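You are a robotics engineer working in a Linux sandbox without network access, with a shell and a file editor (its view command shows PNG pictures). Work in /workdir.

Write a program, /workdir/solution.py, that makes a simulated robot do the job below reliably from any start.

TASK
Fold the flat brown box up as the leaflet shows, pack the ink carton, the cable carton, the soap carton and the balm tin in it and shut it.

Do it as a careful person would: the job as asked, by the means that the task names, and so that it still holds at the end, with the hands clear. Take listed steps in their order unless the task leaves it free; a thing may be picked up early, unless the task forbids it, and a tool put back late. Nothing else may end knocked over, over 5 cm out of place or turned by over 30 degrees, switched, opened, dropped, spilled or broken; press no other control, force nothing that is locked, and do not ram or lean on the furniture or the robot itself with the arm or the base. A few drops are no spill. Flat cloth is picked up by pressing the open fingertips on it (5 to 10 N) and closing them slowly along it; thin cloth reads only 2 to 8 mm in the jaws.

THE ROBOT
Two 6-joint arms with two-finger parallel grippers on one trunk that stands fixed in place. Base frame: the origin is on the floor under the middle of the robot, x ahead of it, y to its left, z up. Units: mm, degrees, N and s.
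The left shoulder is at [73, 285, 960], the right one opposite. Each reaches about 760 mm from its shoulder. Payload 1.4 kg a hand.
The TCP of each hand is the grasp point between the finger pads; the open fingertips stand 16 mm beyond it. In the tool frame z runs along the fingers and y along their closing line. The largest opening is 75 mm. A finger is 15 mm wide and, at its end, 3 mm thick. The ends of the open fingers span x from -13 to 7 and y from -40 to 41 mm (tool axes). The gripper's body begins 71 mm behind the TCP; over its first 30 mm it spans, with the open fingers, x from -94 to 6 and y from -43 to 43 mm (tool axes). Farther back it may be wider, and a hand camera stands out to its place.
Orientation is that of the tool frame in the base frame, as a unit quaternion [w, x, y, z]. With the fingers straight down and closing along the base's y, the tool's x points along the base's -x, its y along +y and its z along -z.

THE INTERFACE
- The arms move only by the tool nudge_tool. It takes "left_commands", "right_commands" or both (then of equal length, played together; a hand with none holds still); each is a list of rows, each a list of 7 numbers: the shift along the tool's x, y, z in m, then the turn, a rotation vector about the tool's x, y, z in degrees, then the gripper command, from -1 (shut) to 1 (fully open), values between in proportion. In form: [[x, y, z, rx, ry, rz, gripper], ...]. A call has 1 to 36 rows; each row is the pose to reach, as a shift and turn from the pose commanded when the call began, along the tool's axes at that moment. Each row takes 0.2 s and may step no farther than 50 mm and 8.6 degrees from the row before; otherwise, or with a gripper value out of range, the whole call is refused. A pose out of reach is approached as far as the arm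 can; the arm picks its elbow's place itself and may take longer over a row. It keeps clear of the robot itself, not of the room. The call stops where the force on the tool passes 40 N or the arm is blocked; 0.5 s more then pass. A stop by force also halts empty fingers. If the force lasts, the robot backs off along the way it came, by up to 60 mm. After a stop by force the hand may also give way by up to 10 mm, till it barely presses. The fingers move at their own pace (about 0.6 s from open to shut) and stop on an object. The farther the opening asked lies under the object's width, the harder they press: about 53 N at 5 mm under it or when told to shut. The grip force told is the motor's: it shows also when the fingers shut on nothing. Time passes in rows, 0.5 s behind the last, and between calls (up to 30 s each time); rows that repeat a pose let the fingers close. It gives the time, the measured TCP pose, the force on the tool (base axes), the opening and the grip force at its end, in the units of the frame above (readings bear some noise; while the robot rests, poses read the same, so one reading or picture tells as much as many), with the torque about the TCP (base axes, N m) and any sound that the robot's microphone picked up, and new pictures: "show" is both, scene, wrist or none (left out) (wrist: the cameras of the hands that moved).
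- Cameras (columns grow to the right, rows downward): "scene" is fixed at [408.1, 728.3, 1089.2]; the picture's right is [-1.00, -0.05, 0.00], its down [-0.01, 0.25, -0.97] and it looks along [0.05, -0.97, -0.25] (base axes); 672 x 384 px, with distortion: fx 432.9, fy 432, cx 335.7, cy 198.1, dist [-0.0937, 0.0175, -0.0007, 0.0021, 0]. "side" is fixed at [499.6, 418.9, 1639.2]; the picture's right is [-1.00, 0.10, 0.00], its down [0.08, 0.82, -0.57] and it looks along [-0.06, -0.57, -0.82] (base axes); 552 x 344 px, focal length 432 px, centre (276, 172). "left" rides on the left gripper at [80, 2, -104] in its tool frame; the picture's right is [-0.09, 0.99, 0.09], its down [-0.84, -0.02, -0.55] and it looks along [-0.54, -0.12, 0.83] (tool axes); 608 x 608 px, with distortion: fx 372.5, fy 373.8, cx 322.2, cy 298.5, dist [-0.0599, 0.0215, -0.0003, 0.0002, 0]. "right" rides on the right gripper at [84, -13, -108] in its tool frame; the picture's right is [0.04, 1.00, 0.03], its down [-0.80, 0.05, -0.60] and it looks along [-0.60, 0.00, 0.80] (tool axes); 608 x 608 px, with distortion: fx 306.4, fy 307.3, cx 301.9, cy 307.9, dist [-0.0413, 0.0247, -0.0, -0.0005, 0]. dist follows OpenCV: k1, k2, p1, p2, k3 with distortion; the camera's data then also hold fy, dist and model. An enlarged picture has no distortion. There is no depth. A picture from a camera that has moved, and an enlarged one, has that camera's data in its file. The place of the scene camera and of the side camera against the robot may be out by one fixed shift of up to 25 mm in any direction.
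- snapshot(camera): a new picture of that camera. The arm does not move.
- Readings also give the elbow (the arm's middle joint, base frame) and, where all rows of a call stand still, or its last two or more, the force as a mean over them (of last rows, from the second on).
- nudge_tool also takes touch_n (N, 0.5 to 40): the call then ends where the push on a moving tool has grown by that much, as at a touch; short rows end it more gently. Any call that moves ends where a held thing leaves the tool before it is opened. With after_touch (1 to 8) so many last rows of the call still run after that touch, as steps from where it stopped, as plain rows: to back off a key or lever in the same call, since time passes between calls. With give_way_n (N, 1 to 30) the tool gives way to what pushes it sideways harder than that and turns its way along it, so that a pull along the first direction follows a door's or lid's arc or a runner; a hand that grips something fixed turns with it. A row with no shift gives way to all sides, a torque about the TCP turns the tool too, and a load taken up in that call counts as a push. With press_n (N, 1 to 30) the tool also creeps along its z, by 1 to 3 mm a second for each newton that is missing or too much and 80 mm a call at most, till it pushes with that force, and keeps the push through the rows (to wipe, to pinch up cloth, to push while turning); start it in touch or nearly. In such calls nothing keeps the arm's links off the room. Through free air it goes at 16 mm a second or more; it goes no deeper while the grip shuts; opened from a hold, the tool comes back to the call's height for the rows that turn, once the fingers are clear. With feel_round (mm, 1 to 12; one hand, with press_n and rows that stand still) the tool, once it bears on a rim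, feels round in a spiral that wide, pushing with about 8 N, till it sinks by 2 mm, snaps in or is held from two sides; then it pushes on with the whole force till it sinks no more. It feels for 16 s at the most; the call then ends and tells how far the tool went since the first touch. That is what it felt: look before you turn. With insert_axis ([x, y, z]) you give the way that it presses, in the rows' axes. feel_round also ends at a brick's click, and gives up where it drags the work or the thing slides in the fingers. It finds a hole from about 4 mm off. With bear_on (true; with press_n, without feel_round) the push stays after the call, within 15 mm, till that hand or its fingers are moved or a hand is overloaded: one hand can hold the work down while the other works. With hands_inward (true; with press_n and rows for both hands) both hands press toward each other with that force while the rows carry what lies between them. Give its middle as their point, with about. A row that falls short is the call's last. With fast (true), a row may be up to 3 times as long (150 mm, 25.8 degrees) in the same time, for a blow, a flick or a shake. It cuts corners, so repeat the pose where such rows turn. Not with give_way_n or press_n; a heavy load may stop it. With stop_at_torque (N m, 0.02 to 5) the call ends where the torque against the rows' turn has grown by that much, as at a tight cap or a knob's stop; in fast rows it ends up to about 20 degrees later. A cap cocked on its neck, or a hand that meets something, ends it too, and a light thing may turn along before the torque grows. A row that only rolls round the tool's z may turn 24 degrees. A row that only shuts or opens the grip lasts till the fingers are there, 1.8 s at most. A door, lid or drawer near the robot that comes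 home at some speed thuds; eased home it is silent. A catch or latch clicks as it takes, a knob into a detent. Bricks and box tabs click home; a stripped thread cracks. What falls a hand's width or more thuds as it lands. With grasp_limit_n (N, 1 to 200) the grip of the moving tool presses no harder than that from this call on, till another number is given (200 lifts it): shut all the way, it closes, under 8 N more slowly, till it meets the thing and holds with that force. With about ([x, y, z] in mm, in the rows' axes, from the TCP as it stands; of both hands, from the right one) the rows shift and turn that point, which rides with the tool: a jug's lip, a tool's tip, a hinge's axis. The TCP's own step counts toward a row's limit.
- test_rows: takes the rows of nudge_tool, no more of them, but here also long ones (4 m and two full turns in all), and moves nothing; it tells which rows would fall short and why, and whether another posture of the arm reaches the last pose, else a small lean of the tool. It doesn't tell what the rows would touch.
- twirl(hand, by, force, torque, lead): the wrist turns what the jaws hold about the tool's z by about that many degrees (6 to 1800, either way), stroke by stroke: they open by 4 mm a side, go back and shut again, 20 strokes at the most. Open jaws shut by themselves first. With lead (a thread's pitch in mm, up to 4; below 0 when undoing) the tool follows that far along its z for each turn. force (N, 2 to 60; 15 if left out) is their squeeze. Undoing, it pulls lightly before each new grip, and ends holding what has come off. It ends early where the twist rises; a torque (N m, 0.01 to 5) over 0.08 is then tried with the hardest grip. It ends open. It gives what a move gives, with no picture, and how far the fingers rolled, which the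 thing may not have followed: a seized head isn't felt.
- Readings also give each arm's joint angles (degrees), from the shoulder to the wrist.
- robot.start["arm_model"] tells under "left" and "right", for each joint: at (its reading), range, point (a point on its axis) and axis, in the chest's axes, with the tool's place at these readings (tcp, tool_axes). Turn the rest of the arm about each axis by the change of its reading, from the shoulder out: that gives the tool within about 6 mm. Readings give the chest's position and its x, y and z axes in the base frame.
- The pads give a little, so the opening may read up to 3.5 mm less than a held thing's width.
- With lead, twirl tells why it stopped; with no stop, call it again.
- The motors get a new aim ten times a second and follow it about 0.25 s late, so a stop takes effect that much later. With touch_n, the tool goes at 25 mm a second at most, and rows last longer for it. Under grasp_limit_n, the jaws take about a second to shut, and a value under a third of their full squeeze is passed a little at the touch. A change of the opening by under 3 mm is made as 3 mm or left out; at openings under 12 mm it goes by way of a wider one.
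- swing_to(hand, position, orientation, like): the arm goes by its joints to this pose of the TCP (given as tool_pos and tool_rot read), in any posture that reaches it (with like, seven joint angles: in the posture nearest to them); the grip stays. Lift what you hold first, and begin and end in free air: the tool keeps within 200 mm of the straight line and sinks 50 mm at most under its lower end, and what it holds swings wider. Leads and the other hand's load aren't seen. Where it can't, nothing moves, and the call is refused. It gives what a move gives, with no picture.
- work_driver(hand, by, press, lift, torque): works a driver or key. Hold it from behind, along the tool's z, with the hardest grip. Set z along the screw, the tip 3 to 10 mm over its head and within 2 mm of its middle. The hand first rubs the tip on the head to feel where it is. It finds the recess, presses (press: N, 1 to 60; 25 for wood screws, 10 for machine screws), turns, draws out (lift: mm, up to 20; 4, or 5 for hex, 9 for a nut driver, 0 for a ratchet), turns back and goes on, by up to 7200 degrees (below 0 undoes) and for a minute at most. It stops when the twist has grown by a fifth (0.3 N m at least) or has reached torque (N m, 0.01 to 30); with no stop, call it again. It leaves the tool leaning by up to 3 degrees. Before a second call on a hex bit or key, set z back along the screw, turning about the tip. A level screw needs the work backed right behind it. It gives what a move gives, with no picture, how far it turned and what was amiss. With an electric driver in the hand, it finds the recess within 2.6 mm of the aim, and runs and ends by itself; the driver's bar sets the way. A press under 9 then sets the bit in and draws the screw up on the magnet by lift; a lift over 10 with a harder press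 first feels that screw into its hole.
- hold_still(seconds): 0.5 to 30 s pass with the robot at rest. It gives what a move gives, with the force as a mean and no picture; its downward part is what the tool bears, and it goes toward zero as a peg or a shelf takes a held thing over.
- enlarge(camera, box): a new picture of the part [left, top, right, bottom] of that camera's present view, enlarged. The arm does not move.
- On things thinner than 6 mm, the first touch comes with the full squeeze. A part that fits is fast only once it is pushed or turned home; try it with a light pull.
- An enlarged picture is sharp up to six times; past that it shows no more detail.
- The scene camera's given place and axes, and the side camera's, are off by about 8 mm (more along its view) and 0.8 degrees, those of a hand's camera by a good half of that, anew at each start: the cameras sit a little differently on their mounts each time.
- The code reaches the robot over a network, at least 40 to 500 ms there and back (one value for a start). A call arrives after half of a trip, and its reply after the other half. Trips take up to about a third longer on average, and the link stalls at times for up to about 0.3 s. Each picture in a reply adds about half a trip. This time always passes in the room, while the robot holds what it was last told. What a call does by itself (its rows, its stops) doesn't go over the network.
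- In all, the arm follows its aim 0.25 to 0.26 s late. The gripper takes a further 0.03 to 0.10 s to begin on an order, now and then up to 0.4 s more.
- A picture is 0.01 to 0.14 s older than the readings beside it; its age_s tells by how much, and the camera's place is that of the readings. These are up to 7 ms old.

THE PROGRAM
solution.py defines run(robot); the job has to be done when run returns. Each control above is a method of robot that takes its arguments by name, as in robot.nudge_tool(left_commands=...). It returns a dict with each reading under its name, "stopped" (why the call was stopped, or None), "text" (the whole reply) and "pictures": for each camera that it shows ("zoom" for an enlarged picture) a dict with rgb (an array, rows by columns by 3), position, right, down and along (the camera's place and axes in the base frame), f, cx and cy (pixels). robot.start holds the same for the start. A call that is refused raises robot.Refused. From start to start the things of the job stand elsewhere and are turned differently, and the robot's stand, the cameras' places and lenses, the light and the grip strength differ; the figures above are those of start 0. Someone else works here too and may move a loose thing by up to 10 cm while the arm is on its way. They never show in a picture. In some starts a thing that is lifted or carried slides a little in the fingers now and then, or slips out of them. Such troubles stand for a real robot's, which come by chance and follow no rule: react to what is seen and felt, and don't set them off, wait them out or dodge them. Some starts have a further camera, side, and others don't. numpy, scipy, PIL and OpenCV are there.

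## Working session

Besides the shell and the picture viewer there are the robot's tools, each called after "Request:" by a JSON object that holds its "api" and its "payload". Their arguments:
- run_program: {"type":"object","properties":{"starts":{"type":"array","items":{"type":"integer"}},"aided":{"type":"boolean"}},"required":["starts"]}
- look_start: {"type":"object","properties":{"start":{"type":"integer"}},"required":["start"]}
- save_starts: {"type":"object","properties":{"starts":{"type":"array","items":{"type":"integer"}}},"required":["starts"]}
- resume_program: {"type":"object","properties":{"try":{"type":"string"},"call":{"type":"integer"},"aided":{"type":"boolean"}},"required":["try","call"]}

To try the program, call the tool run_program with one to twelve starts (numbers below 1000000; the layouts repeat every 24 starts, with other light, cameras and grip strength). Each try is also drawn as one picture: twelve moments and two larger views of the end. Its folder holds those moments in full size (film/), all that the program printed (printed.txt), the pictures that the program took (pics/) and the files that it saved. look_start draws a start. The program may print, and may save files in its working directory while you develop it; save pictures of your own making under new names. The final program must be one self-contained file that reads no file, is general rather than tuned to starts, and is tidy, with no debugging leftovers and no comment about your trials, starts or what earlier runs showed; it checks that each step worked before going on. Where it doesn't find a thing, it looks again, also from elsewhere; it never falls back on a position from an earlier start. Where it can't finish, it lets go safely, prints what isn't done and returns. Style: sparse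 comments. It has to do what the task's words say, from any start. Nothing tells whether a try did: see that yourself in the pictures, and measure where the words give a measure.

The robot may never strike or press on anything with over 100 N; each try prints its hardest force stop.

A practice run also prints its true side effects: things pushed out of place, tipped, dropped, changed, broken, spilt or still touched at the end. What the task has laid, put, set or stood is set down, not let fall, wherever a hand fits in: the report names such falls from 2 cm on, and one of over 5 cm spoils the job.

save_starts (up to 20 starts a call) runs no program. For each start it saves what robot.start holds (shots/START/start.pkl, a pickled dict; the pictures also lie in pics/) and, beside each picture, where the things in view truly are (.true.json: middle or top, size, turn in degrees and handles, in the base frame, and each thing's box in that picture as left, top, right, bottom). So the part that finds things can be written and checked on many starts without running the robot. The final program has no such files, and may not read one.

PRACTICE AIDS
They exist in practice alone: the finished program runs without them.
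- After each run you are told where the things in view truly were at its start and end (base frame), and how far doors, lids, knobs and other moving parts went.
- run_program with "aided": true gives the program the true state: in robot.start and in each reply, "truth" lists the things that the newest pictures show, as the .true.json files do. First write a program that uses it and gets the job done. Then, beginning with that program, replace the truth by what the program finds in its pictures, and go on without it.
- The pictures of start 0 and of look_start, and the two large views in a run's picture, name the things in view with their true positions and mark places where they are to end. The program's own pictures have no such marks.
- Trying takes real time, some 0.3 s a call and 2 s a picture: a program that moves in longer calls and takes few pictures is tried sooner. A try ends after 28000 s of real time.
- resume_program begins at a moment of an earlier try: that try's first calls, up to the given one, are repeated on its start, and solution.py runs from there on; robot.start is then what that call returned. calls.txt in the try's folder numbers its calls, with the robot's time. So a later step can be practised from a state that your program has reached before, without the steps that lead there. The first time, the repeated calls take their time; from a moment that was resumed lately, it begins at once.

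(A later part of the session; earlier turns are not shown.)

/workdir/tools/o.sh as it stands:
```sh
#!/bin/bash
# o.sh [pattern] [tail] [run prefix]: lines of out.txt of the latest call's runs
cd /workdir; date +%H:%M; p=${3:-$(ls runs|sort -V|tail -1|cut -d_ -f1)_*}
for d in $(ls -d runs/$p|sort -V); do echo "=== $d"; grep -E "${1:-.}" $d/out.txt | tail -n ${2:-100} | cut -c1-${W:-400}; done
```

```bash
cd /workdir && cat src/d_fold.py
```

```text
# ---------------------------------------------------------------- folding

ACROSS = aim(-Z, -X)
TABLE_GUESS = 740
FLEX = 6.0
REST = 0.57
# Fingertip x, distance from the middle, z, then heading, pitch and lean of the hand.
LOOKOUTS = [(300, 300, 950, 0, -10, 0), (410, 280, 930, 0, 0, 0), (430, 110, 870, -30, 0, 15),
            (330, 190, 870, -40, -30, 40), (280, 170, 950, 35, 0, 0), (290, 160, 910, 130, -35, -40),
            (420, 160, 860, 120, 20, 10), (340, 150, 880, 30, -10, 10)]


def hand(side, heading=0, lean=0, pitch=0):
    """Fingers down and closing across the box; then the camera turned, and the top tipped, to the arm's side and the front."""
    return turn((pitch, lean * side, 0)) @ turn(Z * heading * side) @ ACROSS


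class Flap:
    """Poses for working a panel with the outer finger of an open hand."""

    def __init__(self, box, arm, crease, out, width, R, lift):
        self.box, self.arm, self.crease, self.out, self.width, self.R = box, arm, vec(*crease, 0), out, width, R
        self.lift, self.level = lift, 0

    def finger(self, x, z, inward=0, up=0, lean=8, gap=50):
        return self.box.at(self.crease + x * self.out + (z + self.level) * Z, turn(np.cross(Z, self.out) * lean) @ self.R,
                           gap, up * Z - inward * self.out, self.R.T @ self.out * gap / 2 - X * np.clip(40 * self.R[2, 0], -5, 5))

    def at_edge(self, a, along, lower=0, lean=8):
        return self.finger(self.width * cos(a), self.width * sin(a) - lower,
                           self.lift * (along * cos(a) + sin(a)), self.lift * (cos(a) - along * sin(a)), lean)

    def on_face(self, a, effort=1.2, inset=12):
        r, force = self.width - inset, effort * self.lift
        return self.finger(r * cos(a) + 1.5 * sin(a), r * sin(a) + 1.5 * (1 - cos(a)), force * sin(a), force * cos(a), 25)


class Folder:
    def __init__(self, body):
        self.body, self.move, self.other = body, body.move, body.other
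        self.box, self.rounds = None, []

    def above(self, arm, pose):
        """A pose over `pose` from which the arm can travel."""
        rise, home = max(0, 900 - pose.p[2]), unit((60, -300 * arm.side, pose.p[2]) - pose.p)
        return max((pose.but(rise * Z + back * home, push=(0, 0, 0)) for back in (0, 30, 60, 90, -40)),
                   key=lambda over: min(arm.margin(over), 5))

    def rise(self, *arms):
        low = {arm: self.above(arm, arm.goal) for arm in arms if arm.goal.p[2] < 855}
        if low:
            self.move(low)

    def look_from(self, lookouts):
        views = []
        self.rise(*self.body.arms)
        for x, y, z, heading, pitch, lean in lookouts:
            self.body.travel({arm: Pose((x, -y * arm.side, z), turn(Z * heading * arm.side) @ turn(-Y * pitch) @
                                        turn(X * lean * arm.side) @ aim(-Z, Y)) for arm in self.body.arms}, rest=1)
            views += self.body.look(*self.body.arms)
        return views

    def survey(self):
        """Finds the blank and calibrates both arms on it."""
        views = self.look_from(LOOKOUTS)
        for arm in self.body.arms:
            balance(arm, [view for view in views if view.arm is arm], TABLE_GUESS)
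        fits = max((sight_blank(views, guess, (45, 28, 14, 7, 3)) for guess in guess_blank(views, TABLE_GUESS)),
                   key=lambda fits: sum(fit.found.sum() for _, fit in fits))
        for radii in ((25, 12, 6, 3), (8, 4, 3), None):
            if len(fits) < 3:
                raise Failed("the flat box was not found")
            self.rounds = [[Sighting(*fit) for fit in fits]]
            self.box = calibrate(self.body.arms, self.rounds)
            for view in views:
                view.locate()
            fits = radii and sight_blank(views, self.box, radii)
        return views

    def hop(self, goals, height=75, **options):
        """Up, over and down to each goal."""
        paths = {}
        for arm, goal in goals.items():
            a, b = (pose.but(Z * max(0, self.box.p[2] + height - pose.p[2]), push=(0, 0, 0)) for pose in (arm.goal, goal))
            paths[arm] = [a, a.towards(b, 0.5).but(R=arm.between(a, b, 0.5).R), b, goal]
        self.move(paths, **options)

    def touch(self, arm, pose):
        """Sets the hand down on what lies at about `pose`; gives how much higher it was met."""
        for depth in (6, 10, 14):
            self.move({arm: pose.but(-depth * Z)}, 30)
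            if arm.load[2] < -5:
                break
        return arm.now.p[2] - arm.load[2] / FLEX - pose.p[2]

    def pin(self, arm, x, y, R, force=22):
        pose = self.box.at((x * arm.side, y, CARD), R)
        self.hop({arm: pose.but(9 * Z)})
        self.move({arm: [pose, pose.but(push=-force * Z)]}, 40)

    def aside(self, arm):
        return self.box.at((190 * arm.side, 0, 90), turn(Y * 15 * arm.side) @ ACROSS)

    def locate(self):
        """Looks where the box lies now, and how its panels stand."""
        views = self.look_from([(330, 190, 870, -40, -30, 40)])
        spread = Box((25, 25, 0, 0, 0, 10, *np.where(self.box.state[6:] == 0, 1, 8)))
        self.box = fit_box(views, self.box, spread, (40, 25, 14, 7, 3))

    def drag(self, target):
        """Slides the blank towards `target` under the fingertips of both hands."""
        box, swing = self.box, wrap(target.state[5] - self.box.state[5])
        part = 1 / np.ceil(abs(swing) / 50 + 1e-6)
        pivot = Y * np.clip((vec(390, 0, 0) - box.p) @ box.R[:, 1], -20, 150)
        start = box.p + box.R @ pivot + CARD * Z
        paths = {}
        for arm in self.body.arms:
            spot = box.R.T @ (start + turn(-Z * swing * part / 2) @ Y * -78 * arm.side - box.p)
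            points = [step.p + step.R @ spot for step in (box.towards(target, t) for t in np.linspace(0, part, 5))]
            R = turn(X * 25 * arm.side) @ aim(-Z, Y)
            R = max((arm.stretch(Pose(p, R), 80).R for p in points), key=lambda R: R[2, 2])
            pulls = [np.zeros(3)] + [3.6 * (b - a) / (norm(b - a) + 0.5) for a, b in zip(points, points[1:])]
            paths[arm] = [Pose(p - Z, R, 0, pull - 5 * Z) for p, pull in zip(points, pulls)]
        self.rise(*paths)
        self.body.travel({arm: path[0].but(50 * Z, push=(0, 0, 0)) for arm, path in paths.items()})
        self.move({arm: path[0].but(8 * Z, push=(0, 0, 0)) for arm, path in paths.items()})
        self.move(paths, 60)
        self.move({arm: [arm.now, arm.now.but(50 * Z)] for arm in paths})
        self.box = box.towards(target, part)

    def prise(self, flap):
        """Lifts a flat panel by friction on its edge, till it stays off the table; the other hand is holding the card."""
        arm, holder, width = flap.arm, self.other(flap.arm), flap.width
        flap.level = max(-4, self.touch(arm, flap.finger(width + 8, 0)))
        self.move({arm: [flap.finger(width + 7, 0, 0, -4), flap.finger(width, 0, 3, -5), flap.finger(width, 0, 3.6 * flap.lift, -5)],
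                   holder: holder.goal.but(push=holder.goal.push + 1.8 * flap.lift * self.box.R @ flap.out)}, 40)
        self.move({arm: [flap.at_edge(a, 3.6) for a in (10, 20, 35)]}, 60, rest=5)
        self.move({arm: [flap.at_edge(28, 0).but(push=(0, 0, 0)), flap.finger(width + 10, 0.3 * width)]}, 80)

    def raise_up(self, flap):
        """Pushes a prised panel up till the finger lies against its face."""
        arm, width = flap.arm, flap.width
        low = max(2, 0.22 * width - 10)
        self.move({arm: flap.finger(width + 10, low, lean=10)}, 80)
        self.move({arm: [flap.finger(0.97 * width, low, 2.7 * flap.lift, lean=12), flap.at_edge(30, 2.1, 8, 16),
                         flap.at_edge(45, 1.2, 8, 22), flap.on_face(65)]}, 60, ease=False)

    def fold_side(self, arm, top=165):
        flap = Flap(self.box, arm, (96.5 * arm.side, 0), X * arm.side, 50, ACROSS, 3.3)
        self.hop({arm: flap.finger(flap.width + 9, 10)})
        self.pin(self.other(arm), 25, 0, hand(-arm.side, lean=22))
        self.prise(flap)
        self.raise_up(flap)
        self.move({arm: [flap.on_face(a) for a in np.linspace(85, top, 4)]}, 60, rest=15)
        self.move({arm: [flap.on_face(110, 0), flap.on_face(80, 0), flap.on_face(60, 0, 0)]}, 80)
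        self.box["side", arm.side] = REST * top

    def fold_ear(self, arm, end):
        s = arm.side

        def pose(angle, gap=0.0, ahead=0.0, z=30):
            out, back = (vec(-s * sin(a), end * cos(a), 0) for a in (angle, angle + ahead))
            R = np.c_[-back, np.cross(Z, back), -Z] @ turn(-Y * 8)
            return self.box.at(vec(96.5 * s, 63.3 * end, z) + 36 * out, R, gap, point=(-10, 0, 0))

        top = max(a for a in range(120, 159, 2) if a == 120 or arm.margin(pose(a)) > 1)
        self.pin(self.other(arm), *((38, -20, hand(-s, 0, 19, 12)) if end > 0 else (20, 0, hand(-s, 10, 20, -12))), 15)
        self.hop({arm: pose(-20, 55, 55)})
        self.move({arm: pose(35, 8)}, 60)
        self.body.grip(arm, 25)
        self.move({arm: [pose(a) for a in np.linspace(35, top, 9)]}, rest=15)
        self.move({arm: [pose(a) for a in np.linspace(top, 90, 5)]})
        self.move({arm: [pose(90, 25), pose(90, 25, z=70)]}, 80, grasp_limit_n=200)
        self.box["ear", s, end] = REST * top
        self.hop({arm: self.aside(arm)})

    def raise_front(self, arm):
        s = arm.side
        flap = Flap(self.box, arm, (20 * s, -66.5), -Y, 104.4, hand(s, 90, 20), 2.4)
        self.hop({arm: flap.finger(flap.width + 9, 10)})
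        self.pin(self.other(arm), 45, 33, hand(-s, 70, 22), 26)
        self.prise(flap)
        flap.crease[0] = 54 * s
        self.raise_up(flap)
        over = [flap.finger(2 - 38 * sin(a), 52 + 38 * cos(a), max(1, 4.5 * cos(a)), -6 * sin(a), 25) for a in (25, 50, 80, 110)]
        self.move({arm: [flap.on_face(90), *over]}, 60, rest=10)
        self.move({arm: [flap.finger(-25, 70, lean=20), flap.finger(15, 85), flap.finger(50, 112)]}, 80)
        self.box = self.box.folded(front=48, top=54, inner=13)

    def roll_front(self, arm):
        s = arm.side

        def pose(y, z, pitch, gap, forward, down):
            return self.box.at((54 * s, y, z), turn(X * pitch) @ hand(s, 90, 20), gap, (0, forward, -down), (4, s * gap / 2, 0))

        self.move({arm: [pose(-165, 105, 10, 50, 0, 0), pose(-163, 55, 22, 50, 0, 0)]})
        self.move({arm: [pose(-109, 48, 38, 50, 2.5, 1), pose(-78, 40, 42, 50, 3.5, 3), pose(-69, 40, 35, 46, 3.5, 5),
                         pose(-68, 40, 15, 43, 3, 6), pose(-68, 40, 0, 41, 3, 6), pose(-70, 34, -7, 39, 2, 5),
                         pose(-75, 27, -15, 35, 0, 2)]}, 60)
        self.move({arm: pose(-75, 27, -15, 16, 0, 0)}, 10, rest=3, grasp_limit_n=45)
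        self.move({arm: [pose(-68, 22, 0, 12, 0, 0), pose(-68, 18, 0, 12, 0, 0)]}, 40)
        self.move({arm: [pose(-85, 22, 0, 60, 0, 0), pose(-85, 75, 0, 60, 0, 0)]}, grasp_limit_n=200)
        top = self.box.at((10 * s, -62, 52), hand(s, 90, 5))
        self.move({arm: [top.but(20 * Z), top.but(8 * Z)]})
        self.move({arm: [top, top.but(push=-14 * Z), top, top.but(20 * Z)]}, 40)
        self.box = self.box.folded(front=90, top=90, inner=90)

    @staticmethod
    def handle(box, arm, gap=0.0, z=30):
        return box.at((55 * arm.side, -63.1, z), hand(arm.side, 90, 40), gap)

    def hold(self, arm):
        """Takes the box by its front wall."""
        self.hop({arm: self.handle(self.box, arm, 45)})
        return self.body.grip(arm, 40)

    def let_go(self, arm):
        self.move({arm: arm.goal.but(gap=40, push=(0, 0, 0))}, grasp_limit_n=200)
        self.hop({arm: self.handle(self.box, arm, 40, 75).but(150 * arm.side * self.box.R[:, 0])})

    def raise_lid(self, arm):
        s, holder = arm.side, self.other(arm)

        def under(box, force=2.2, out=0, depth=None):
            R, p = box.frames()["lid"]
            depth = 8 + 30 * max(R[2, 2], 0) if depth is None else depth
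            return arm.stretch(Pose(p + R @ ((100 + out) * s, 185, -depth), self.box.R @ hand(s, 0, 52), 0, force * R[:, 2]))

        tipped = self.box.tipped(13)
        self.hop({arm: under(tipped, 0, 70, 0)})
        self.move({holder: self.handle(tipped, holder)}, 60)
        self.move({arm: [under(tipped, 0, 40, 25), under(tipped, 0)]}, 80)
        self.move({arm: under(self.box.folded(back=25)), holder: self.handle(self.box, holder).but(push=-8 * Z)}, 60)
        self.move({arm: [under(self.box.folded(back=a, lid=b)) for a, b in ((45, 10), (60, 15))]}, 80)
        self.move({arm: [under(self.box.folded(back=a, lid=b), 2.2, -15) for a, b in ((75, 22), (90, 30))]}, 80, rest=15)
        self.move({arm: [under(self.box.folded(back=60, lid=15), 0), under(self.box.folded(back=50, lid=10), 0, 70)]}, 80)
        self.box = self.box.folded(back=44, lid=10)

    def on_wing(self, arm, angle, gap=0.0, back=0, y=88, z=132):
        """Jaws round a wing of the upright lid."""
        s = arm.side
        R = turn(-Z * s * angle) @ hand(s, 90, 33)
        return self.box.at(vec(92 * s, y, z) + 27 * vec(s * cos(angle), -sin(angle), 0), R, gap, point=back * Z)

    def stand_lid(self, arm):
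        """Pulls the lid upright by a wing, and keeps hold of it."""
        _, y, z = self.box.spot("lid", 0, 224)
        self.hop({arm: self.on_wing(arm, 0, 75, 60, y - 12, z - 22)}, 130)
        self.move({arm: [self.on_wing(arm, 0, 75, 0, y - 12, z - 22), self.on_wing(arm, 0, 60, 0, 0.5 * y + 24, 0.3 * z + 86),
                         self.on_wing(arm, 8, 8)]}, 80)
        self.body.grip(arm, 50)

    def take_wing(self, arm):
        self.hop({arm: self.on_wing(arm, 0, 60, 60)}, 180)
        self.move({arm: [self.on_wing(arm, 0, 60), self.on_wing(arm, 8, 8)]}, 80)
        self.body.grip(arm, 50)

    def astride(self, arm, x, y, gap, force=0):
        """Jaws round the upright lid, from its side."""
        return self.box.at((x * arm.side, y, 113), hand(arm.side, 90, 70), gap, -X * force * arm.side)

    def fold_wing(self, arm):
        """Turns the gripped wing in, then slides the jaws over wing and lid and presses them together."""
        holder = self.other(arm)
        self.move({arm: [self.on_wing(arm, a) for a in np.linspace(10, 106, 12)]}, rest=12)
        self.move({arm: [self.on_wing(arm, a) for a in np.linspace(106, 62, 5)]})
        self.move({arm: [self.on_wing(arm, 62, 30), self.on_wing(arm, 62, 30, 55)]}, 80)
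        self.move({arm: [self.on_wing(arm, 25, 40, 75), self.astride(arm, 160, 83, 40).but(25 * Z), self.astride(arm, 135, 83, 40)]})
        path = [self.astride(arm, *step) for step in ((105, 83, 40), (85, 83, 40, 5), (69, 81, 34, 3), (69, 83, 17))]
        self.move({arm: path, holder: [holder.goal.but(push=-pose.push) for pose in path]}, 50)
        self.move({arm: self.astride(arm, 69, 84, 11)}, ease=False, rest=15)
        self.box["wing", arm.side] = 96

    def leave_wing(self, arm):
        self.move({arm: [self.astride(arm, x, y, 75) for x, y in ((69, 75), (92, 70), (150, 70), (170, 30))]}, 80)

    def on_flap(self, arm, angle, gap=0.0, back=14, y=88, z=170):
        return self.box.at((40 * arm.side, y, z), turn(X * angle) @ hand(arm.side, 90, 20), gap, point=back * Z)

    def with_lid(self, pose, back, lid):
        """Where a pose on the upright lid goes as the two creases under it are folded."""
        (R0, p0), (R1, p1) = (self.box.folded(back=b, lid=a).frames()["lid"] for b, a in ((68, 22), (back, lid)))
        return pose.but(p=p1 + R1 @ R0.T @ (pose.p - p0), R=R1 @ R0.T @ pose.R)

    def fold_flap(self, arm):
        holder = self.other(arm)
        held = holder.goal

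        def twist(*steps, **options):
            self.move({arm: [self.with_lid(self.on_flap(arm, angle), 68 - lean, 22) for angle, lean in steps],
                       holder: [self.with_lid(held, 68 - lean, 22) for _, lean in steps]}, **options)

        self.hop({arm: self.on_flap(arm, 8, 60, 60)}, 230)
        self.move({arm: [self.on_flap(arm, 5, 60), self.on_flap(arm, 10, 8)]}, 80)
        self.body.grip(arm, 50)
        twist((35, 5), (60, 12), (80, 18), (100, 22), rest=12)
        twist((78, 11), (56, 0))
        self.move({arm: [self.on_flap(arm, 56, 30), self.on_flap(arm, 56, 30, 60)]}, 80)
        self.box["flap"] = 58

    def on_ridge(self, arm, lid, flap, inward=0, down=2.5, back=89):
        """Open jaws astride the lid's front edge: one fingertip on the lid, the other on the flap."""
        box = self.box.folded(back=back, lid=lid, flap=flap)
        rear, front = box.spot("lid", 0, 205, 0), box.spot("flap", 0, 265, 0)
        _, y, z = rear - front
        return box.at((rear + front) / 2, turn(X * atan(z, y)) @ hand(arm.side, 90, 30), np.hypot(y, z), (0, inward, -down), 5 * X)

    def on_lid(self, arm, lid, down):
        spot = self.box.folded(back=90, lid=lid).spot("lid", 0, 205, 0)
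        return self.box.at(spot, turn(-X * 6) @ hand(arm.side, 90, 30), 50, -down * Z, (5, -25 * arm.side, 0))

    def lower_lid(self, arm):
        """Leads the lid down by its clinched wing, till the other hand can keep it there."""
        presser = self.other(arm)
        held = arm.goal
        ridge = self.on_ridge(presser, 50, 60)
        over = ridge.but(50 * Z, push=(0, 0, 0))
        self.move({presser: over.but(self.box.R @ (120 * presser.side, 30, 40))})
        self.move({arm: [self.with_lid(held, *step) for step in ((78, 28), (85, 38), (87, 51))]}, 60)
        self.move({presser: over})
        self.move({presser: ridge}, 60)
        self.move({arm: [self.with_lid(self.astride(arm, *step), 87, 51) for step in
                         ((69, 78, 26), (76, 72, 46), (92, 70, 58), (140, 70, 58))]}, 60, grasp_limit_n=200)

    def shut(self, arm):
        stop = self.other(arm)
        behind = self.box.at((0, 74, 36), hand(stop.side, 90, 45, -10), point=5 * X)
        inward = self.box.R[:, 1]
        self.move({arm: self.on_ridge(arm, 62, 66, 1), stop: behind.but(self.box.R @ (140 * stop.side, 25, 50))}, 80)
        self.move({stop: [behind.but(25 * inward), behind]}, 80)
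        self.move({arm: self.on_ridge(arm, 63, 106, 3.5), stop: behind.but(push=-3 * inward)}, 40)
        self.body.insist(inward, arm, stop)
        force = arm.goal.push @ inward
        self.move({arm: self.on_ridge(arm, 71, 106, force)}, 40)
        self.move({arm: self.on_ridge(arm, 77, 106, force)}, 40)
        self.move({arm: [self.on_ridge(arm, 77, 102, 1), self.on_lid(arm, 78, 3)], stop: behind}, 40)
        self.move({arm: self.on_lid(arm, 90, 3)}, 40)
        self.body.insist(Z, arm)
        self.move({arm: arm.goal, stop: behind.but(20 * inward)}, rest=20)
        self.move({arm: self.on_lid(arm, 90, 0).but(20 * Z)}, 40)
        self.box = self.box.folded(back=88, lid=92, flap=88)
```

```bash
cd /workdir && cat src/e_pack.py && cat src/dbg.py && cat tools/full.txt tools/b.sh tools/l.sh
```

```text
# ---------------------------------------------------------------- moving the goods

SQUEEZE = 10


def wire(parts):
    """Points along the lines between the corners of each part."""
    t = np.linspace(0, 1, 8)[:, None]
    return np.vstack([a + t * (b - a) for part in parts for a, b in itertools.combinations(part, 2)])


class Grasp:
    """A way to take a good across its width: spin from the arm's outward line, fingers tipped and rolled."""

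    def __init__(self, arm, tilt, roll, room):
        self.arm, self.tilt, self.roll, self.room = arm, tilt, roll, room

    def bearing(self, p):
        return atan(p[1] + 300 * self.arm.side, p[0] - 60)

    def spins(self, good):
        spins = np.arange(-90, 91, 30) if good.round else wrap(good.yaw + vec(-90, 90) - self.bearing(good.p))
        return spins[abs(spins) < 125]

    def pose(self, good, spin):
        heading = turn(Z * (self.bearing(good.p) + spin))
        tip = vec(6 * sin(self.tilt), 0, 5 + 4 * abs(sin(self.tilt)) + 22 * abs(sin(self.roll)))
        return Pose(good.p + heading @ tip, heading @ turn(X * self.roll) @ turn(-Y * self.tilt) @ aim(-Z, Y),
                    min(OPEN, good.width + self.room))

    def strain(self, pose, rise):
        margin = min(self.arm.margin(pose), self.arm.margin(pose.but(rise * Z)),
                     self.arm.margin(pose.but(-80 * pose.R[:, 2])))
        return np.inf if margin < 3 else 4 * max(0, 12 - margin)


class Packer(Folder):
    def rest(self, arm):
        return Pose((270, -340 * arm.side, 930), aim(-Z, Y), 40)

    def heights(self, without):
        """How high things stand in each cell of the table."""
        table = self.table
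        heights = 70.0 * table.taken
        for good in self.goods.values():
            if good.name != without:
                heights = np.maximum(heights, table.fill(good.outline()) * (good.p[2] - self.box.p[2] + GOOD_HEIGHT))
        edges = self.box.place(EDGE, OWNER)
        np.maximum.at(heights, table.index(edges), edges[:, 2] - self.box.p[2])
        return cv2.dilate(heights, disc(7)) + self.box.p[2]

    def grasps(self, good):
        """The ways to take a good, the easiest first."""
        heights, found = self.heights(good.name), []
        for room in (22, 12):
            parts = hand_parts(Pose((0, 0, 0), np.eye(3), min(OPEN, good.width + room)))
            fingers, bulk = wire(parts[:2]), wire(parts[2:])
            for arm, tilt, roll in itertools.product(self.body.arms, (20, 10, 30, 40, 0, -10), (0, -8, 8, -15, 15)):
                grasp = Grasp(arm, tilt, roll, room)
                for spin in grasp.spins(good):
                    pose = grasp.pose(good, spin)
                    cost = grasp.strain(pose, 35) + abs(tilt - 17) + 3 * abs(roll) + abs(spin) / 8 + 2 * (22 - room)
                    if cost < np.inf:
                        points = pose.p + np.vstack([fingers @ pose.R.T + 3 * Z, bulk @ pose.R.T - 12 * Z])
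                        if (points[:, 2] > heights[self.table.index(points)]).all():
                            found.append((cost + good.p[1] * arm.side / 20, grasp, spin))
        return sorted(found, key=lambda option: option[0])

    def reach(self, arm, pose):
        """Brings one hand to `pose` from above and the other out of its way."""
        other = self.other(arm)
        self.rise(*self.body.arms)
        self.body.travel({arm: self.above(arm, pose), other: self.rest(other)})
        self.move({arm: pose}, rest=1)

    def spot(self, name, views, z, around, radius):
        low, high = np.min(around, axis=0) - radius, np.max(around, axis=0) + radius
        good = Plan(views, z + GOOD_HEIGHT, (low[0], high[0]), (low[1], high[1])).find(name, self.table)
        if good:
            self.goods[name] = good
        return good

    def search(self, name, *around):
        """Looks for a good that is not where it was."""
        views = []
        for lookouts in (LOOKOUTS[:2], LOOKOUTS[4:6]):
            views += self.look_from(lookouts)
            if self.spot(name, views, self.box.p[2], around, 200):
                return
        raise Failed(f"the {name} was not found")

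    def pull(self, good):
        """Slides a good that cannot be gripped to a freer place nearer a shoulder, under a fingertip."""
        heights, options = self.heights(good.name) - self.box.p[2], []
        heights += 3 * self.table.fill(*self.box.outlines())
        for arm, angle, length in itertools.product(self.body.arms, range(0, 360, 15), (40, 80, 120)):
            shift = length * vec(cos(angle), sin(angle), 0)
            end = Good(good.name, good.p + shift, good.yaw, good.scale * 1.3)
            R = turn(Z * Grasp(arm, 0, 0, 0).bearing(good.p)) @ aim(-Z, Y)
            start = arm.stretch(Pose(good.p + GOOD_HEIGHT * Z, R), 30)
            way = self.table.fill(*[good.outline() + t * shift for t in (0.3, 0.6)], end.outline())
            if min(arm.margin(start), arm.margin(start.but(shift))) > 2 and self.table.inset(end.p) > 22:
                far = abs(norm(end.p[:2] - (60, -300 * arm.side)) - 400)
                options.append(((way * heights).sum() / 8 + far, arm, start, shift))
        if not options:
            raise Failed(f"the {good.name} is out of reach")
        _, arm, start, shift = min(options, key=lambda option: option[0])
        self.reach(arm, start.but(30 * Z))
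        self.move({arm: [start.but(push=-4 * Z), start.but(shift, push=2 * unit(shift) - 4 * Z)]}, 50)
        self.move({arm: [arm.now, arm.now.but(30 * Z)]})
        self.search(good.name, good.p)

    def route(self, good, places):
        """The easiest grasp with which a good can be set down at one of the (cost, good) places."""
        best = (np.inf, None)
        for cost, grasp, spin in self.grasps(good):
            for extra, place in places:
                if cost + extra >= best[0]:
                    break
                for end in grasp.spins(place) if not place.round else [wrap(place.yaw - 90 - grasp.bearing(place.p), 180)]:
                    total = cost + extra + grasp.strain(grasp.pose(place, end), 65) + max(0, abs(end) - 60) * 3
                    if total < best[0]:
                        best = total, (grasp, spin, place, end)
        return best[1]

    def carry(self, good, grasp, spin, place, end):
        """Carries the gripped good low over the table, and just over the walls where it meets the box."""
        arm, floor, path = grasp.arm, self.box.p[2], []
        for t in np.linspace(0, 1, 13):
            p = good.p + t * (place.p - good.p)
            x, y, _ = abs((p - self.box.p) @ self.box.R)
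            p[2] = floor + (66 if self.box["front"] > 45 and x < 200 and y < 170 else 32)
            path.append(grasp.pose(Good(good.name, p, 0), spin + t * (end - spin)).but(gap=0))
        self.move({arm: path}, 120, carrying=True)
        if arm.gap < good.width - 10:
            raise Failed("left the tool")
        self.move({arm: grasp.pose(place, end).but(gap=0)}, 60, carrying=True)

    def shift(self, name, places):
        """One try at taking a good to one of `places`; tells where it was set down, if it was."""
        good = self.goods[name]
        route = self.route(good, places)
        if not route:
            return self.pull(good)
        grasp, spin, place, end = route
        arm, pose = grasp.arm, grasp.pose(good, spin)
        self.reach(arm, pose.but(-80 * pose.R[:, 2], gap=OPEN))
        seen = self.spot(name, self.body.look(arm), good.p[2], [good.p], 120)
        if not seen:
            return self.search(name, good.p)
        turned = 0 if good.round else wrap(seen.yaw - good.yaw, 180)
        if norm(seen.p - good.p) > 12 or abs(turned) > 12:
            return None
        pose = grasp.pose(seen, spin + turned + grasp.bearing(good.p) - grasp.bearing(seen.p))
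        self.move({arm: [pose.but(25 * Z), pose]}, 80)
        try:
            if abs(self.body.grip(arm, SQUEEZE) - good.width) > 10:
                raise Failed("left the tool")
            self.carry(seen, grasp, spin, place, end)
        except Failed as trouble:
            if "left the tool" not in str(trouble):
                raise
            self.move({arm: arm.goal.but(gap=pose.gap)})
            return self.search(name, good.p, arm.now.p)
        self.move({arm: arm.goal.but(gap=arm.gap + 10)}, 200, rest=1, grasp_limit_n=200)
        self.move({arm: [arm.goal.but(50 * Z), arm.goal.but(50 * Z - 40 * arm.goal.R[:, 2], gap=OPEN)]}, 100, rest=1)
        if not self.spot(name, self.body.look(arm), place.p[2], [place.p], 120):
            self.search(name, good.p, place.p)
        return place

    def spaces(self, good, zone):
        """Free places for a good outside `zone`, and after them places where the other hand can take it on."""
        table, found = self.table, []
        things = np.uint8(self.heights(good.name) > self.box.p[2] + 8)
        free, outside = (cv2.distanceTransform(1 - mask, cv2.DIST_L2, 3) * CELL for mask in (things, zone))
        for p in grid((280, 520), (-420, 560), self.box.p[2], 20).reshape(-1, 3):
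            place = Good(good.name, p, 90, good.scale)
            points = np.vstack([wire([place.outline()[::1 + 2 * good.round]]), p + (0, 35, 0), p - (0, 35, 0)])
            room, gap = free[table.index(points)].min(), outside[table.index(place.outline())].min()
            if room > 14 and table.inset(place.outline()).min() > 2:
                cost = norm(p - good.p) / 10 + abs(p[0] - 380) / 8 + max(0, 40 - room) + max(0, 50 - table.inset(p))
                if gap > 8:
                    found.append((cost + max(0, 25 - gap), place))
                elif abs(p[1]) < 50 and abs(good.p[1]) > 70:
                    found.append((cost + 200, Good(good.name, p + CARD * Z, 90, good.scale)))
        return sorted(found, key=lambda option: option[0])

    def clear_for(self, target):
        """Moves aside the goods that lie where the blank will slide and the hands will work."""
        swept = [outline for t in np.linspace(0, 1, 25) for outline in self.box.towards(target, t).outlines()]
        hands = target.p + block((-178, 178), (-200, 215), [0])[[0, 1, 3, 2]] @ target.R.T
        zone = cv2.dilate(self.table.fill(*swept), disc(30)) | self.table.fill(hands)
        for _ in range(16):
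            inside = [good for good in self.goods.values() if (self.table.fill(good.outline()) & zone).any()]
            if not inside:
                return
            good = max(inside, key=lambda good: good.p[1] - good.p[0])
            self.shift(good.name, self.spaces(good, zone))
        raise Failed("the goods could not be cleared away from the flat box")

    def packed(self, name):
        x, y, _ = ((self.goods[name].outline() - self.box.p) @ self.box.R).T
        return abs(x).max() < 83 and y.min() > -52 and y.max() < 67

    def pack(self):
        """Two stacks, clear of where the lid's wings and flap come down."""
        side = 1 if self.goods["cable carton"].p[1] < self.goods["ink carton"].p[1] else -1
        for name, x, level in (("cable carton", 38, 0), ("ink carton", -38, 0), ("soap carton", -38, 1), ("balm tin", 38, 1)):
            for _ in range(7):
                p = self.box.p + self.box.R @ (x * side, 5, CARD + level * GOOD_HEIGHT)
                self.shift(name, [(0, Good(name, p, self.box.state[5], self.goods[name].scale))])
                if self.packed(name):
                    break
            else:
                raise Failed(f"the {name} could not be packed")


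# ---------------------------------------------------------------- the job

class Job(Packer):
    def awkward(self, box):
        """How badly the flat blank lies for folding: out of reach, against things, or a prised edge at the table's edge."""
        x, y, _, _, _, yaw = box.state[:6]
        cost = 2 * max(0, 391 - x) + max(0, x - 420) / 3 + max(0, abs(y) - 24) / 3 + 3 * max(0, abs(wrap(yaw + 90)) - 2)
        for spot in ((146.5, 0, 0), (20, -171, 0)):
            cost += 2 * max(0, 12 - abs(self.table.inset(box.p + box.R @ spot) - 5))
        return cost + cv2.dilate(self.table.taken, disc(24))[self.table.index(box.place(EDGE, OWNER))].sum()

    def workplace(self):
        spots = grid((384, 440), (-52, 53), self.box.p[2], 4)
        costs = np.array([[self.awkward(Box((*p, 0, 0, -90))) + norm(p - self.box.p) / 50 for p in row] for row in spots])
        return Box((*spots.reshape(-1, 3)[cv2.blur(costs, (5, 5)).argmin()], 0, 0, -90))

    def take_stock(self):
        views = self.survey()
        self.table, self.goods = Table(views, self.box), {}
        for name in GOODS:
            whole = [(300, -360, 0), (600, 420, 0)]
            if not self.spot(name, views, self.box.p[2], whole, 200):
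                self.search(name, *whole)
        self.table.forget(self.box.outlines() + [good.outline() for good in self.goods.values()])

    def lay_out(self):
        target = self.workplace()
        for _ in range(10):
            self.clear_for(target)
            if self.awkward(self.box) < self.awkward(target) + 4 and norm(self.box.p - target.p) < 12:
                return
            self.drag(target)
            self.locate()
        raise Failed("the flat box could not be laid straight")

    def make_tray(self):
        left, right = self.body.arms
        for arm in (right, left):
            self.fold_side(arm)
            self.locate()
        for end in (-1, 1):
            for arm in (left, right):
                self.fold_ear(arm, end)
                self.locate()
        self.raise_front(right)
        self.locate()
        self.roll_front(right)
        self.locate()

    def open_lid(self):
        left, right = self.body.arms
        self.hold(left)
        normal, offset = self.table.edges[0]
        self.box.state[[0, 1, 5]] = np.clip(offset / normal[0] + 80, 345, 365), np.clip(self.box.p[1], -20, 20), -90
        self.move({left: self.handle(self.box, left)}, 60)
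        self.raise_lid(right)
        self.let_go(left)
        self.locate()

    def close_lid(self):
        left, right = self.body.arms
        self.locate()
        self.hold(left)
        self.stand_lid(right)
        self.let_go(left)
        self.take_wing(left)
        self.fold_wing(left)
        self.fold_wing(right)
        self.leave_wing(right)
        self.fold_flap(right)
        self.lower_lid(left)
        self.shut(right)
        self.locate()


# ---------------------------------------------------------------- DEBUG
import builtins, pickle, sys, traceback, time, base64, zlib
np.set_printoptions(precision=1,suppress=True,linewidth=220)
def log(*a): builtins.print(*a,file=open('out.txt','a'))
def print(*a): log('## PRINT',*a); builtins.print(*a)
SHORT={'left side':'SL','right side':'SR','left front ear':'eFL','right front ear':'eFR','left back ear':'eBL','right back ear':'eBR','front wall':'F','wall top':'T','inner wall':'I','back wall':'B','lid':'L','lid flap':'fl','left lid wing':'wL','right lid wing':'wR'}
MINE={('side',-1):'SL',('side',1):'SR',('ear',-1,-1):'eFL',('ear',1,-1):'eFR',('ear',-1,1):'eBL',('ear',1,1):'eBR','front':'F','top':'T','inner':'I','back':'B','lid':'L','flap':'fl',('wing',-1):'wL',('wing',1):'wR'}
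def ii(v): return ','.join(str(int(round(x))) for x in v)
def freeze(o,top=False):
    if isinstance(o,Arm) and not top: return ('@arm',o.side)
    if type(o).__name__=='View': return ('@obj','View',{k:freeze(v) for k,v in vars(o).items() if k not in('raw','hidden')})
    if hasattr(o,'__dict__') and type(o).__name__ in globals(): return ('@obj',type(o).__name__,{k:freeze(v) for k,v in vars(o).items()})
    if isinstance(o,list): return [freeze(x) for x in o]
    if isinstance(o,dict): return {k:freeze(v) for k,v in o.items()}
    return o
def thaw(o,b):
    if isinstance(o,tuple) and o and isinstance(o[0],str) and o[0]=='@arm': return b.arms[o[1]>0]
    if isinstance(o,tuple) and o and isinstance(o[0],str) and o[0]=='@obj':
        x=object.__new__(globals()[o[1]]); vars(x).update(thaw(o[2],b)); return x
    if isinstance(o,list): return [thaw(x,b) for x in o]
    if isinstance(o,dict): return {k:thaw(v,b) for k,v in o.items()}
    return o
class Spy:
    def __init__(s,r,n=0): s.r=r; s.start=r.start; s.Refused=r.Refused; s.n=n; s.T={}; s.job=None; s.upd(r.start); s.t=0; s.keep(r.start,'start')
    def upd(s,r):
        s.fresh={t['name'].replace('flat brown box ',''):t for t in r.get('truth',[])}; s.T.update(s.fresh)
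    def keep(s,r,tag):
        e={a:b for a,b in r.items() if a!='pictures'}; e['pictures']={a:{c:d for c,d in b.items() if c!='rgb'} for a,b in r.get('pictures',{}).items()}; e['n']=s.n; e['tag']=tag
        if s.job and e['pictures']: e['state']=s.state()
        pickle.dump(e,open('log.pkl','ab'))
    def state(s):
        j=s.job; return dict(n=s.n,arms=[freeze(a,True)[2] for a in j.body.arms],job={k:freeze(v) for k,v in vars(j).items() if k!='body' and not callable(v)})
    def truth(s,all=False):
        b=s.T.get('flat brown box')
        return (ii([*b['centre'],b['yaw'],b['tilt']]) if b else '')+' '+' '.join(f"{v}{s.T[n]['now']:.0f}"+'?'*(n not in s.fresh) for n,v in SHORT.items() if n in (s.T if all else s.fresh) and abs(s.T[n]['now'])>1.5)
    def mark(s,name):
        pickle.dump(s.state(),open(f'st_{s.n}.pkl','wb')); log('##',s.n,f'{s.t:.0f}s',name,'|',s.truth(True))
    def __getattr__(s,name):
        def f(**k):
            r=getattr(s.r,name)(**k); s.n+=1; s.upd(r); s.t=r.get('t',s.t)
            st=[f.name for f in traceback.extract_stack() if f.filename.endswith('solution.py')]; tag='/'.join([x for x in st if x not in('run','f','move','play','main','<genexpr>','<lambda>','w','go','debug','<listcomp>')][-2:])
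            o=[]
            if 'left_tool_pos' in r and s.job:
                for a in s.job.body.arms:
                    a.read(r)
                    if a.name+'_commands' in k or k.get('hand')==a.name:
                        B=s.job.box; R,p=(B.R,B.p) if B else (np.eye(3),0)
                        o+=[a.name[0].upper(),ii(R.T@(a.now.p-p)),'d',ii(R.T@(a.now.p-a.goal.p)),'f',ii(R.T@a.load),'g%.0f'%a.gap]
            if o: log(s.n,tag,*o,'|',s.truth())
            for l in r['text'].split('\n'):
                if 'left_tool_pos' in r and not l.startswith(('t:','left_','right_','chest','left joints','right joints','stops so','picture')) and 'mean' not in l[:40]: log('## >',s.n,tag,l.replace('out of reach, approached as far as the arm can','OOR')[:130])
            s.keep(r,tag)
            return r
        return f
STATE=None; SPY=None
def debug(robot,go,marked=()):
    global SPY
    st=STATE and pickle.loads(zlib.decompress(base64.b64decode(STATE)))
    SPY=Spy(robot,st['n'] if st else 0)
    if 'left_tool_pos' not in SPY.start: SPY.start=SPY.hold_still(seconds=0.5)
    b=Body(SPY); j=SPY.job=Job(b)
    if st:
        for a,d in zip(b.arms,st['arms']): vars(a).update(thaw(d,b))
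        vars(j).update(thaw(st['job'],b))
    def wrapped(name):
        fn=getattr(j,name)
        def w(*a,**k):
            r=fn(*a,**k); SPY.mark(name+'('+','.join(str(getattr(x,'name',x))[:12] for x in a if isinstance(x,(int,float,str)) or hasattr(x,'name'))+')'+(f'={r}' if isinstance(r,(bool,np.bool_)) else '')); return r
        setattr(j,name,w)
    for name in marked: wrapped(name)
    try: go(j,b,*b.arms)
    except Exception: log('## EXC',traceback.format_exc().strip().split('\n')[-1],[(f.name,f.lineno) for f in traceback.extract_tb(sys.exc_info()[2])][1:]); builtins.print('exception')
    SPY.mark('end')
def boxerr(j):
    t=SPY.T.get('flat brown box')
    if t:
        e=np.r_[j.box.p-[*t['centre'][:2],t['foot_top_z'][0]],wrap(j.box.state[5]-t['yaw'])]
        if not hasattr(j,'e0'): j.e0=e
        log('## box',ii(j.box.state[[0,1,2,5]]),'err',e-j.e0,'sup %.2f'%getattr(j.box,'support',0),' '.join(f'{v}{j.box[n]:.0f}' for n,v in MINE.items() if abs(j.box[n])>1.5))
def cheat(j):
    t=SPY.T['flat brown box']; j.box.state[[0,1,5]]=np.r_[t['centre'][:2],t['yaw']]+j.e0[[0,1,3]]
def cheat2(j):
    cheat(j); inv={v:n for n,v in SHORT.items()}
    for n,v in MINE.items():
        if inv[v] in SPY.T: j.box[n]=SPY.T[inv[v]]['now']
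def goodlog(j,name):
    t=SPY.T.get(name); g=j.goods[name]; b=SPY.T['flat brown box']
    if t: log('## good',name,ii(g.p),'err',ii([*(g.p-[*t['centre'][:2],t['foot_top_z'][0]]-j.e0[:3]),wrap(g.yaw-t['yaw']-j.e0[3],180)*(not g.round)]),'tilt',t.get('tilt'),'?'*(name not in SPY.fresh),'inbox',ii(turn(-Z*b['yaw'])@(vec(*t['centre'])-b['centre'])))
def watch(j,limit=99):
    loc,sh=j.locate,j.shift
    def locate(*a,**k):
        exp=Box(j.box.state); r=loc(*a,**k)
        if 'flat brown box' not in SPY.T: log('## box',SPY.n,ii(j.box.state[[0,1,2,5]]),'sup %.2f'%getattr(j.box,'support',0),' '.join(f'{v}{j.box[n]:.0f}' for n,v in MINE.items() if abs(j.box[n])>2.5)); return r
        boxerr(j); inv={v:n for n,v in SHORT.items()}; t=SPY.T['flat brown box']
        if limit<99:
            if norm(j.box.p[:2]-t['centre'][:2]-j.e0[:2])>limit: log('## CHEAT'); cheat(j)
            j.box.state[6:]=exp.state[6:]
            bad=[v for n,v in MINE.items() if inv[v] in SPY.fresh and abs(SPY.T[inv[v]]['now']-exp[n])>30]
            if bad: raise Failed('step went wrong: '+str(bad))
        return r
    def shift(name,places):
        r=sh(name,places)
        if 'flat brown box' in SPY.T: goodlog(j,name)
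        else: log('## good',name,ii(j.goods[name].p))
        return r
    j.locate,j.shift=locate,shift
MARKS=['take_stock','shift','pull','search','locate','drag','fold_side','fold_ear','raise_front','roll_front','raise_lid','fold_wing','fold_flap','lower_lid','shut']
def go(j,b,l,r):
    watch(j,7); j.take_stock(); boxerr(j); j.lay_out(); j.make_tray(); j.open_lid(); j.pack(); j.close_lid()
def run(robot): debug(robot,go,MARKS)
#!/bin/bash
# tools/b.sh [run call] < tail   : builds solution.py (debug); with run+call embeds that saved state
cd /workdir; cat > /tmp/tail.py; cat src/[a-e]_*.py src/dbg.py /tmp/tail.py > solution.py
[ -n "$1" ] && python -c "
import base64,zlib;print('STATE=',base64.b64encode(zlib.compress(open('runs/$1/st_$2.pkl','rb').read())))" >> solution.py
python -m py_compile solution.py
#!/bin/bash
/workdir/tools/o.sh "$@" | sed -E 's/S[LR](89|90) //g; s/F(89|90) T8. I(9.|100) ?//; s/e[FB][LR](8[3-9]|90) //g'
```

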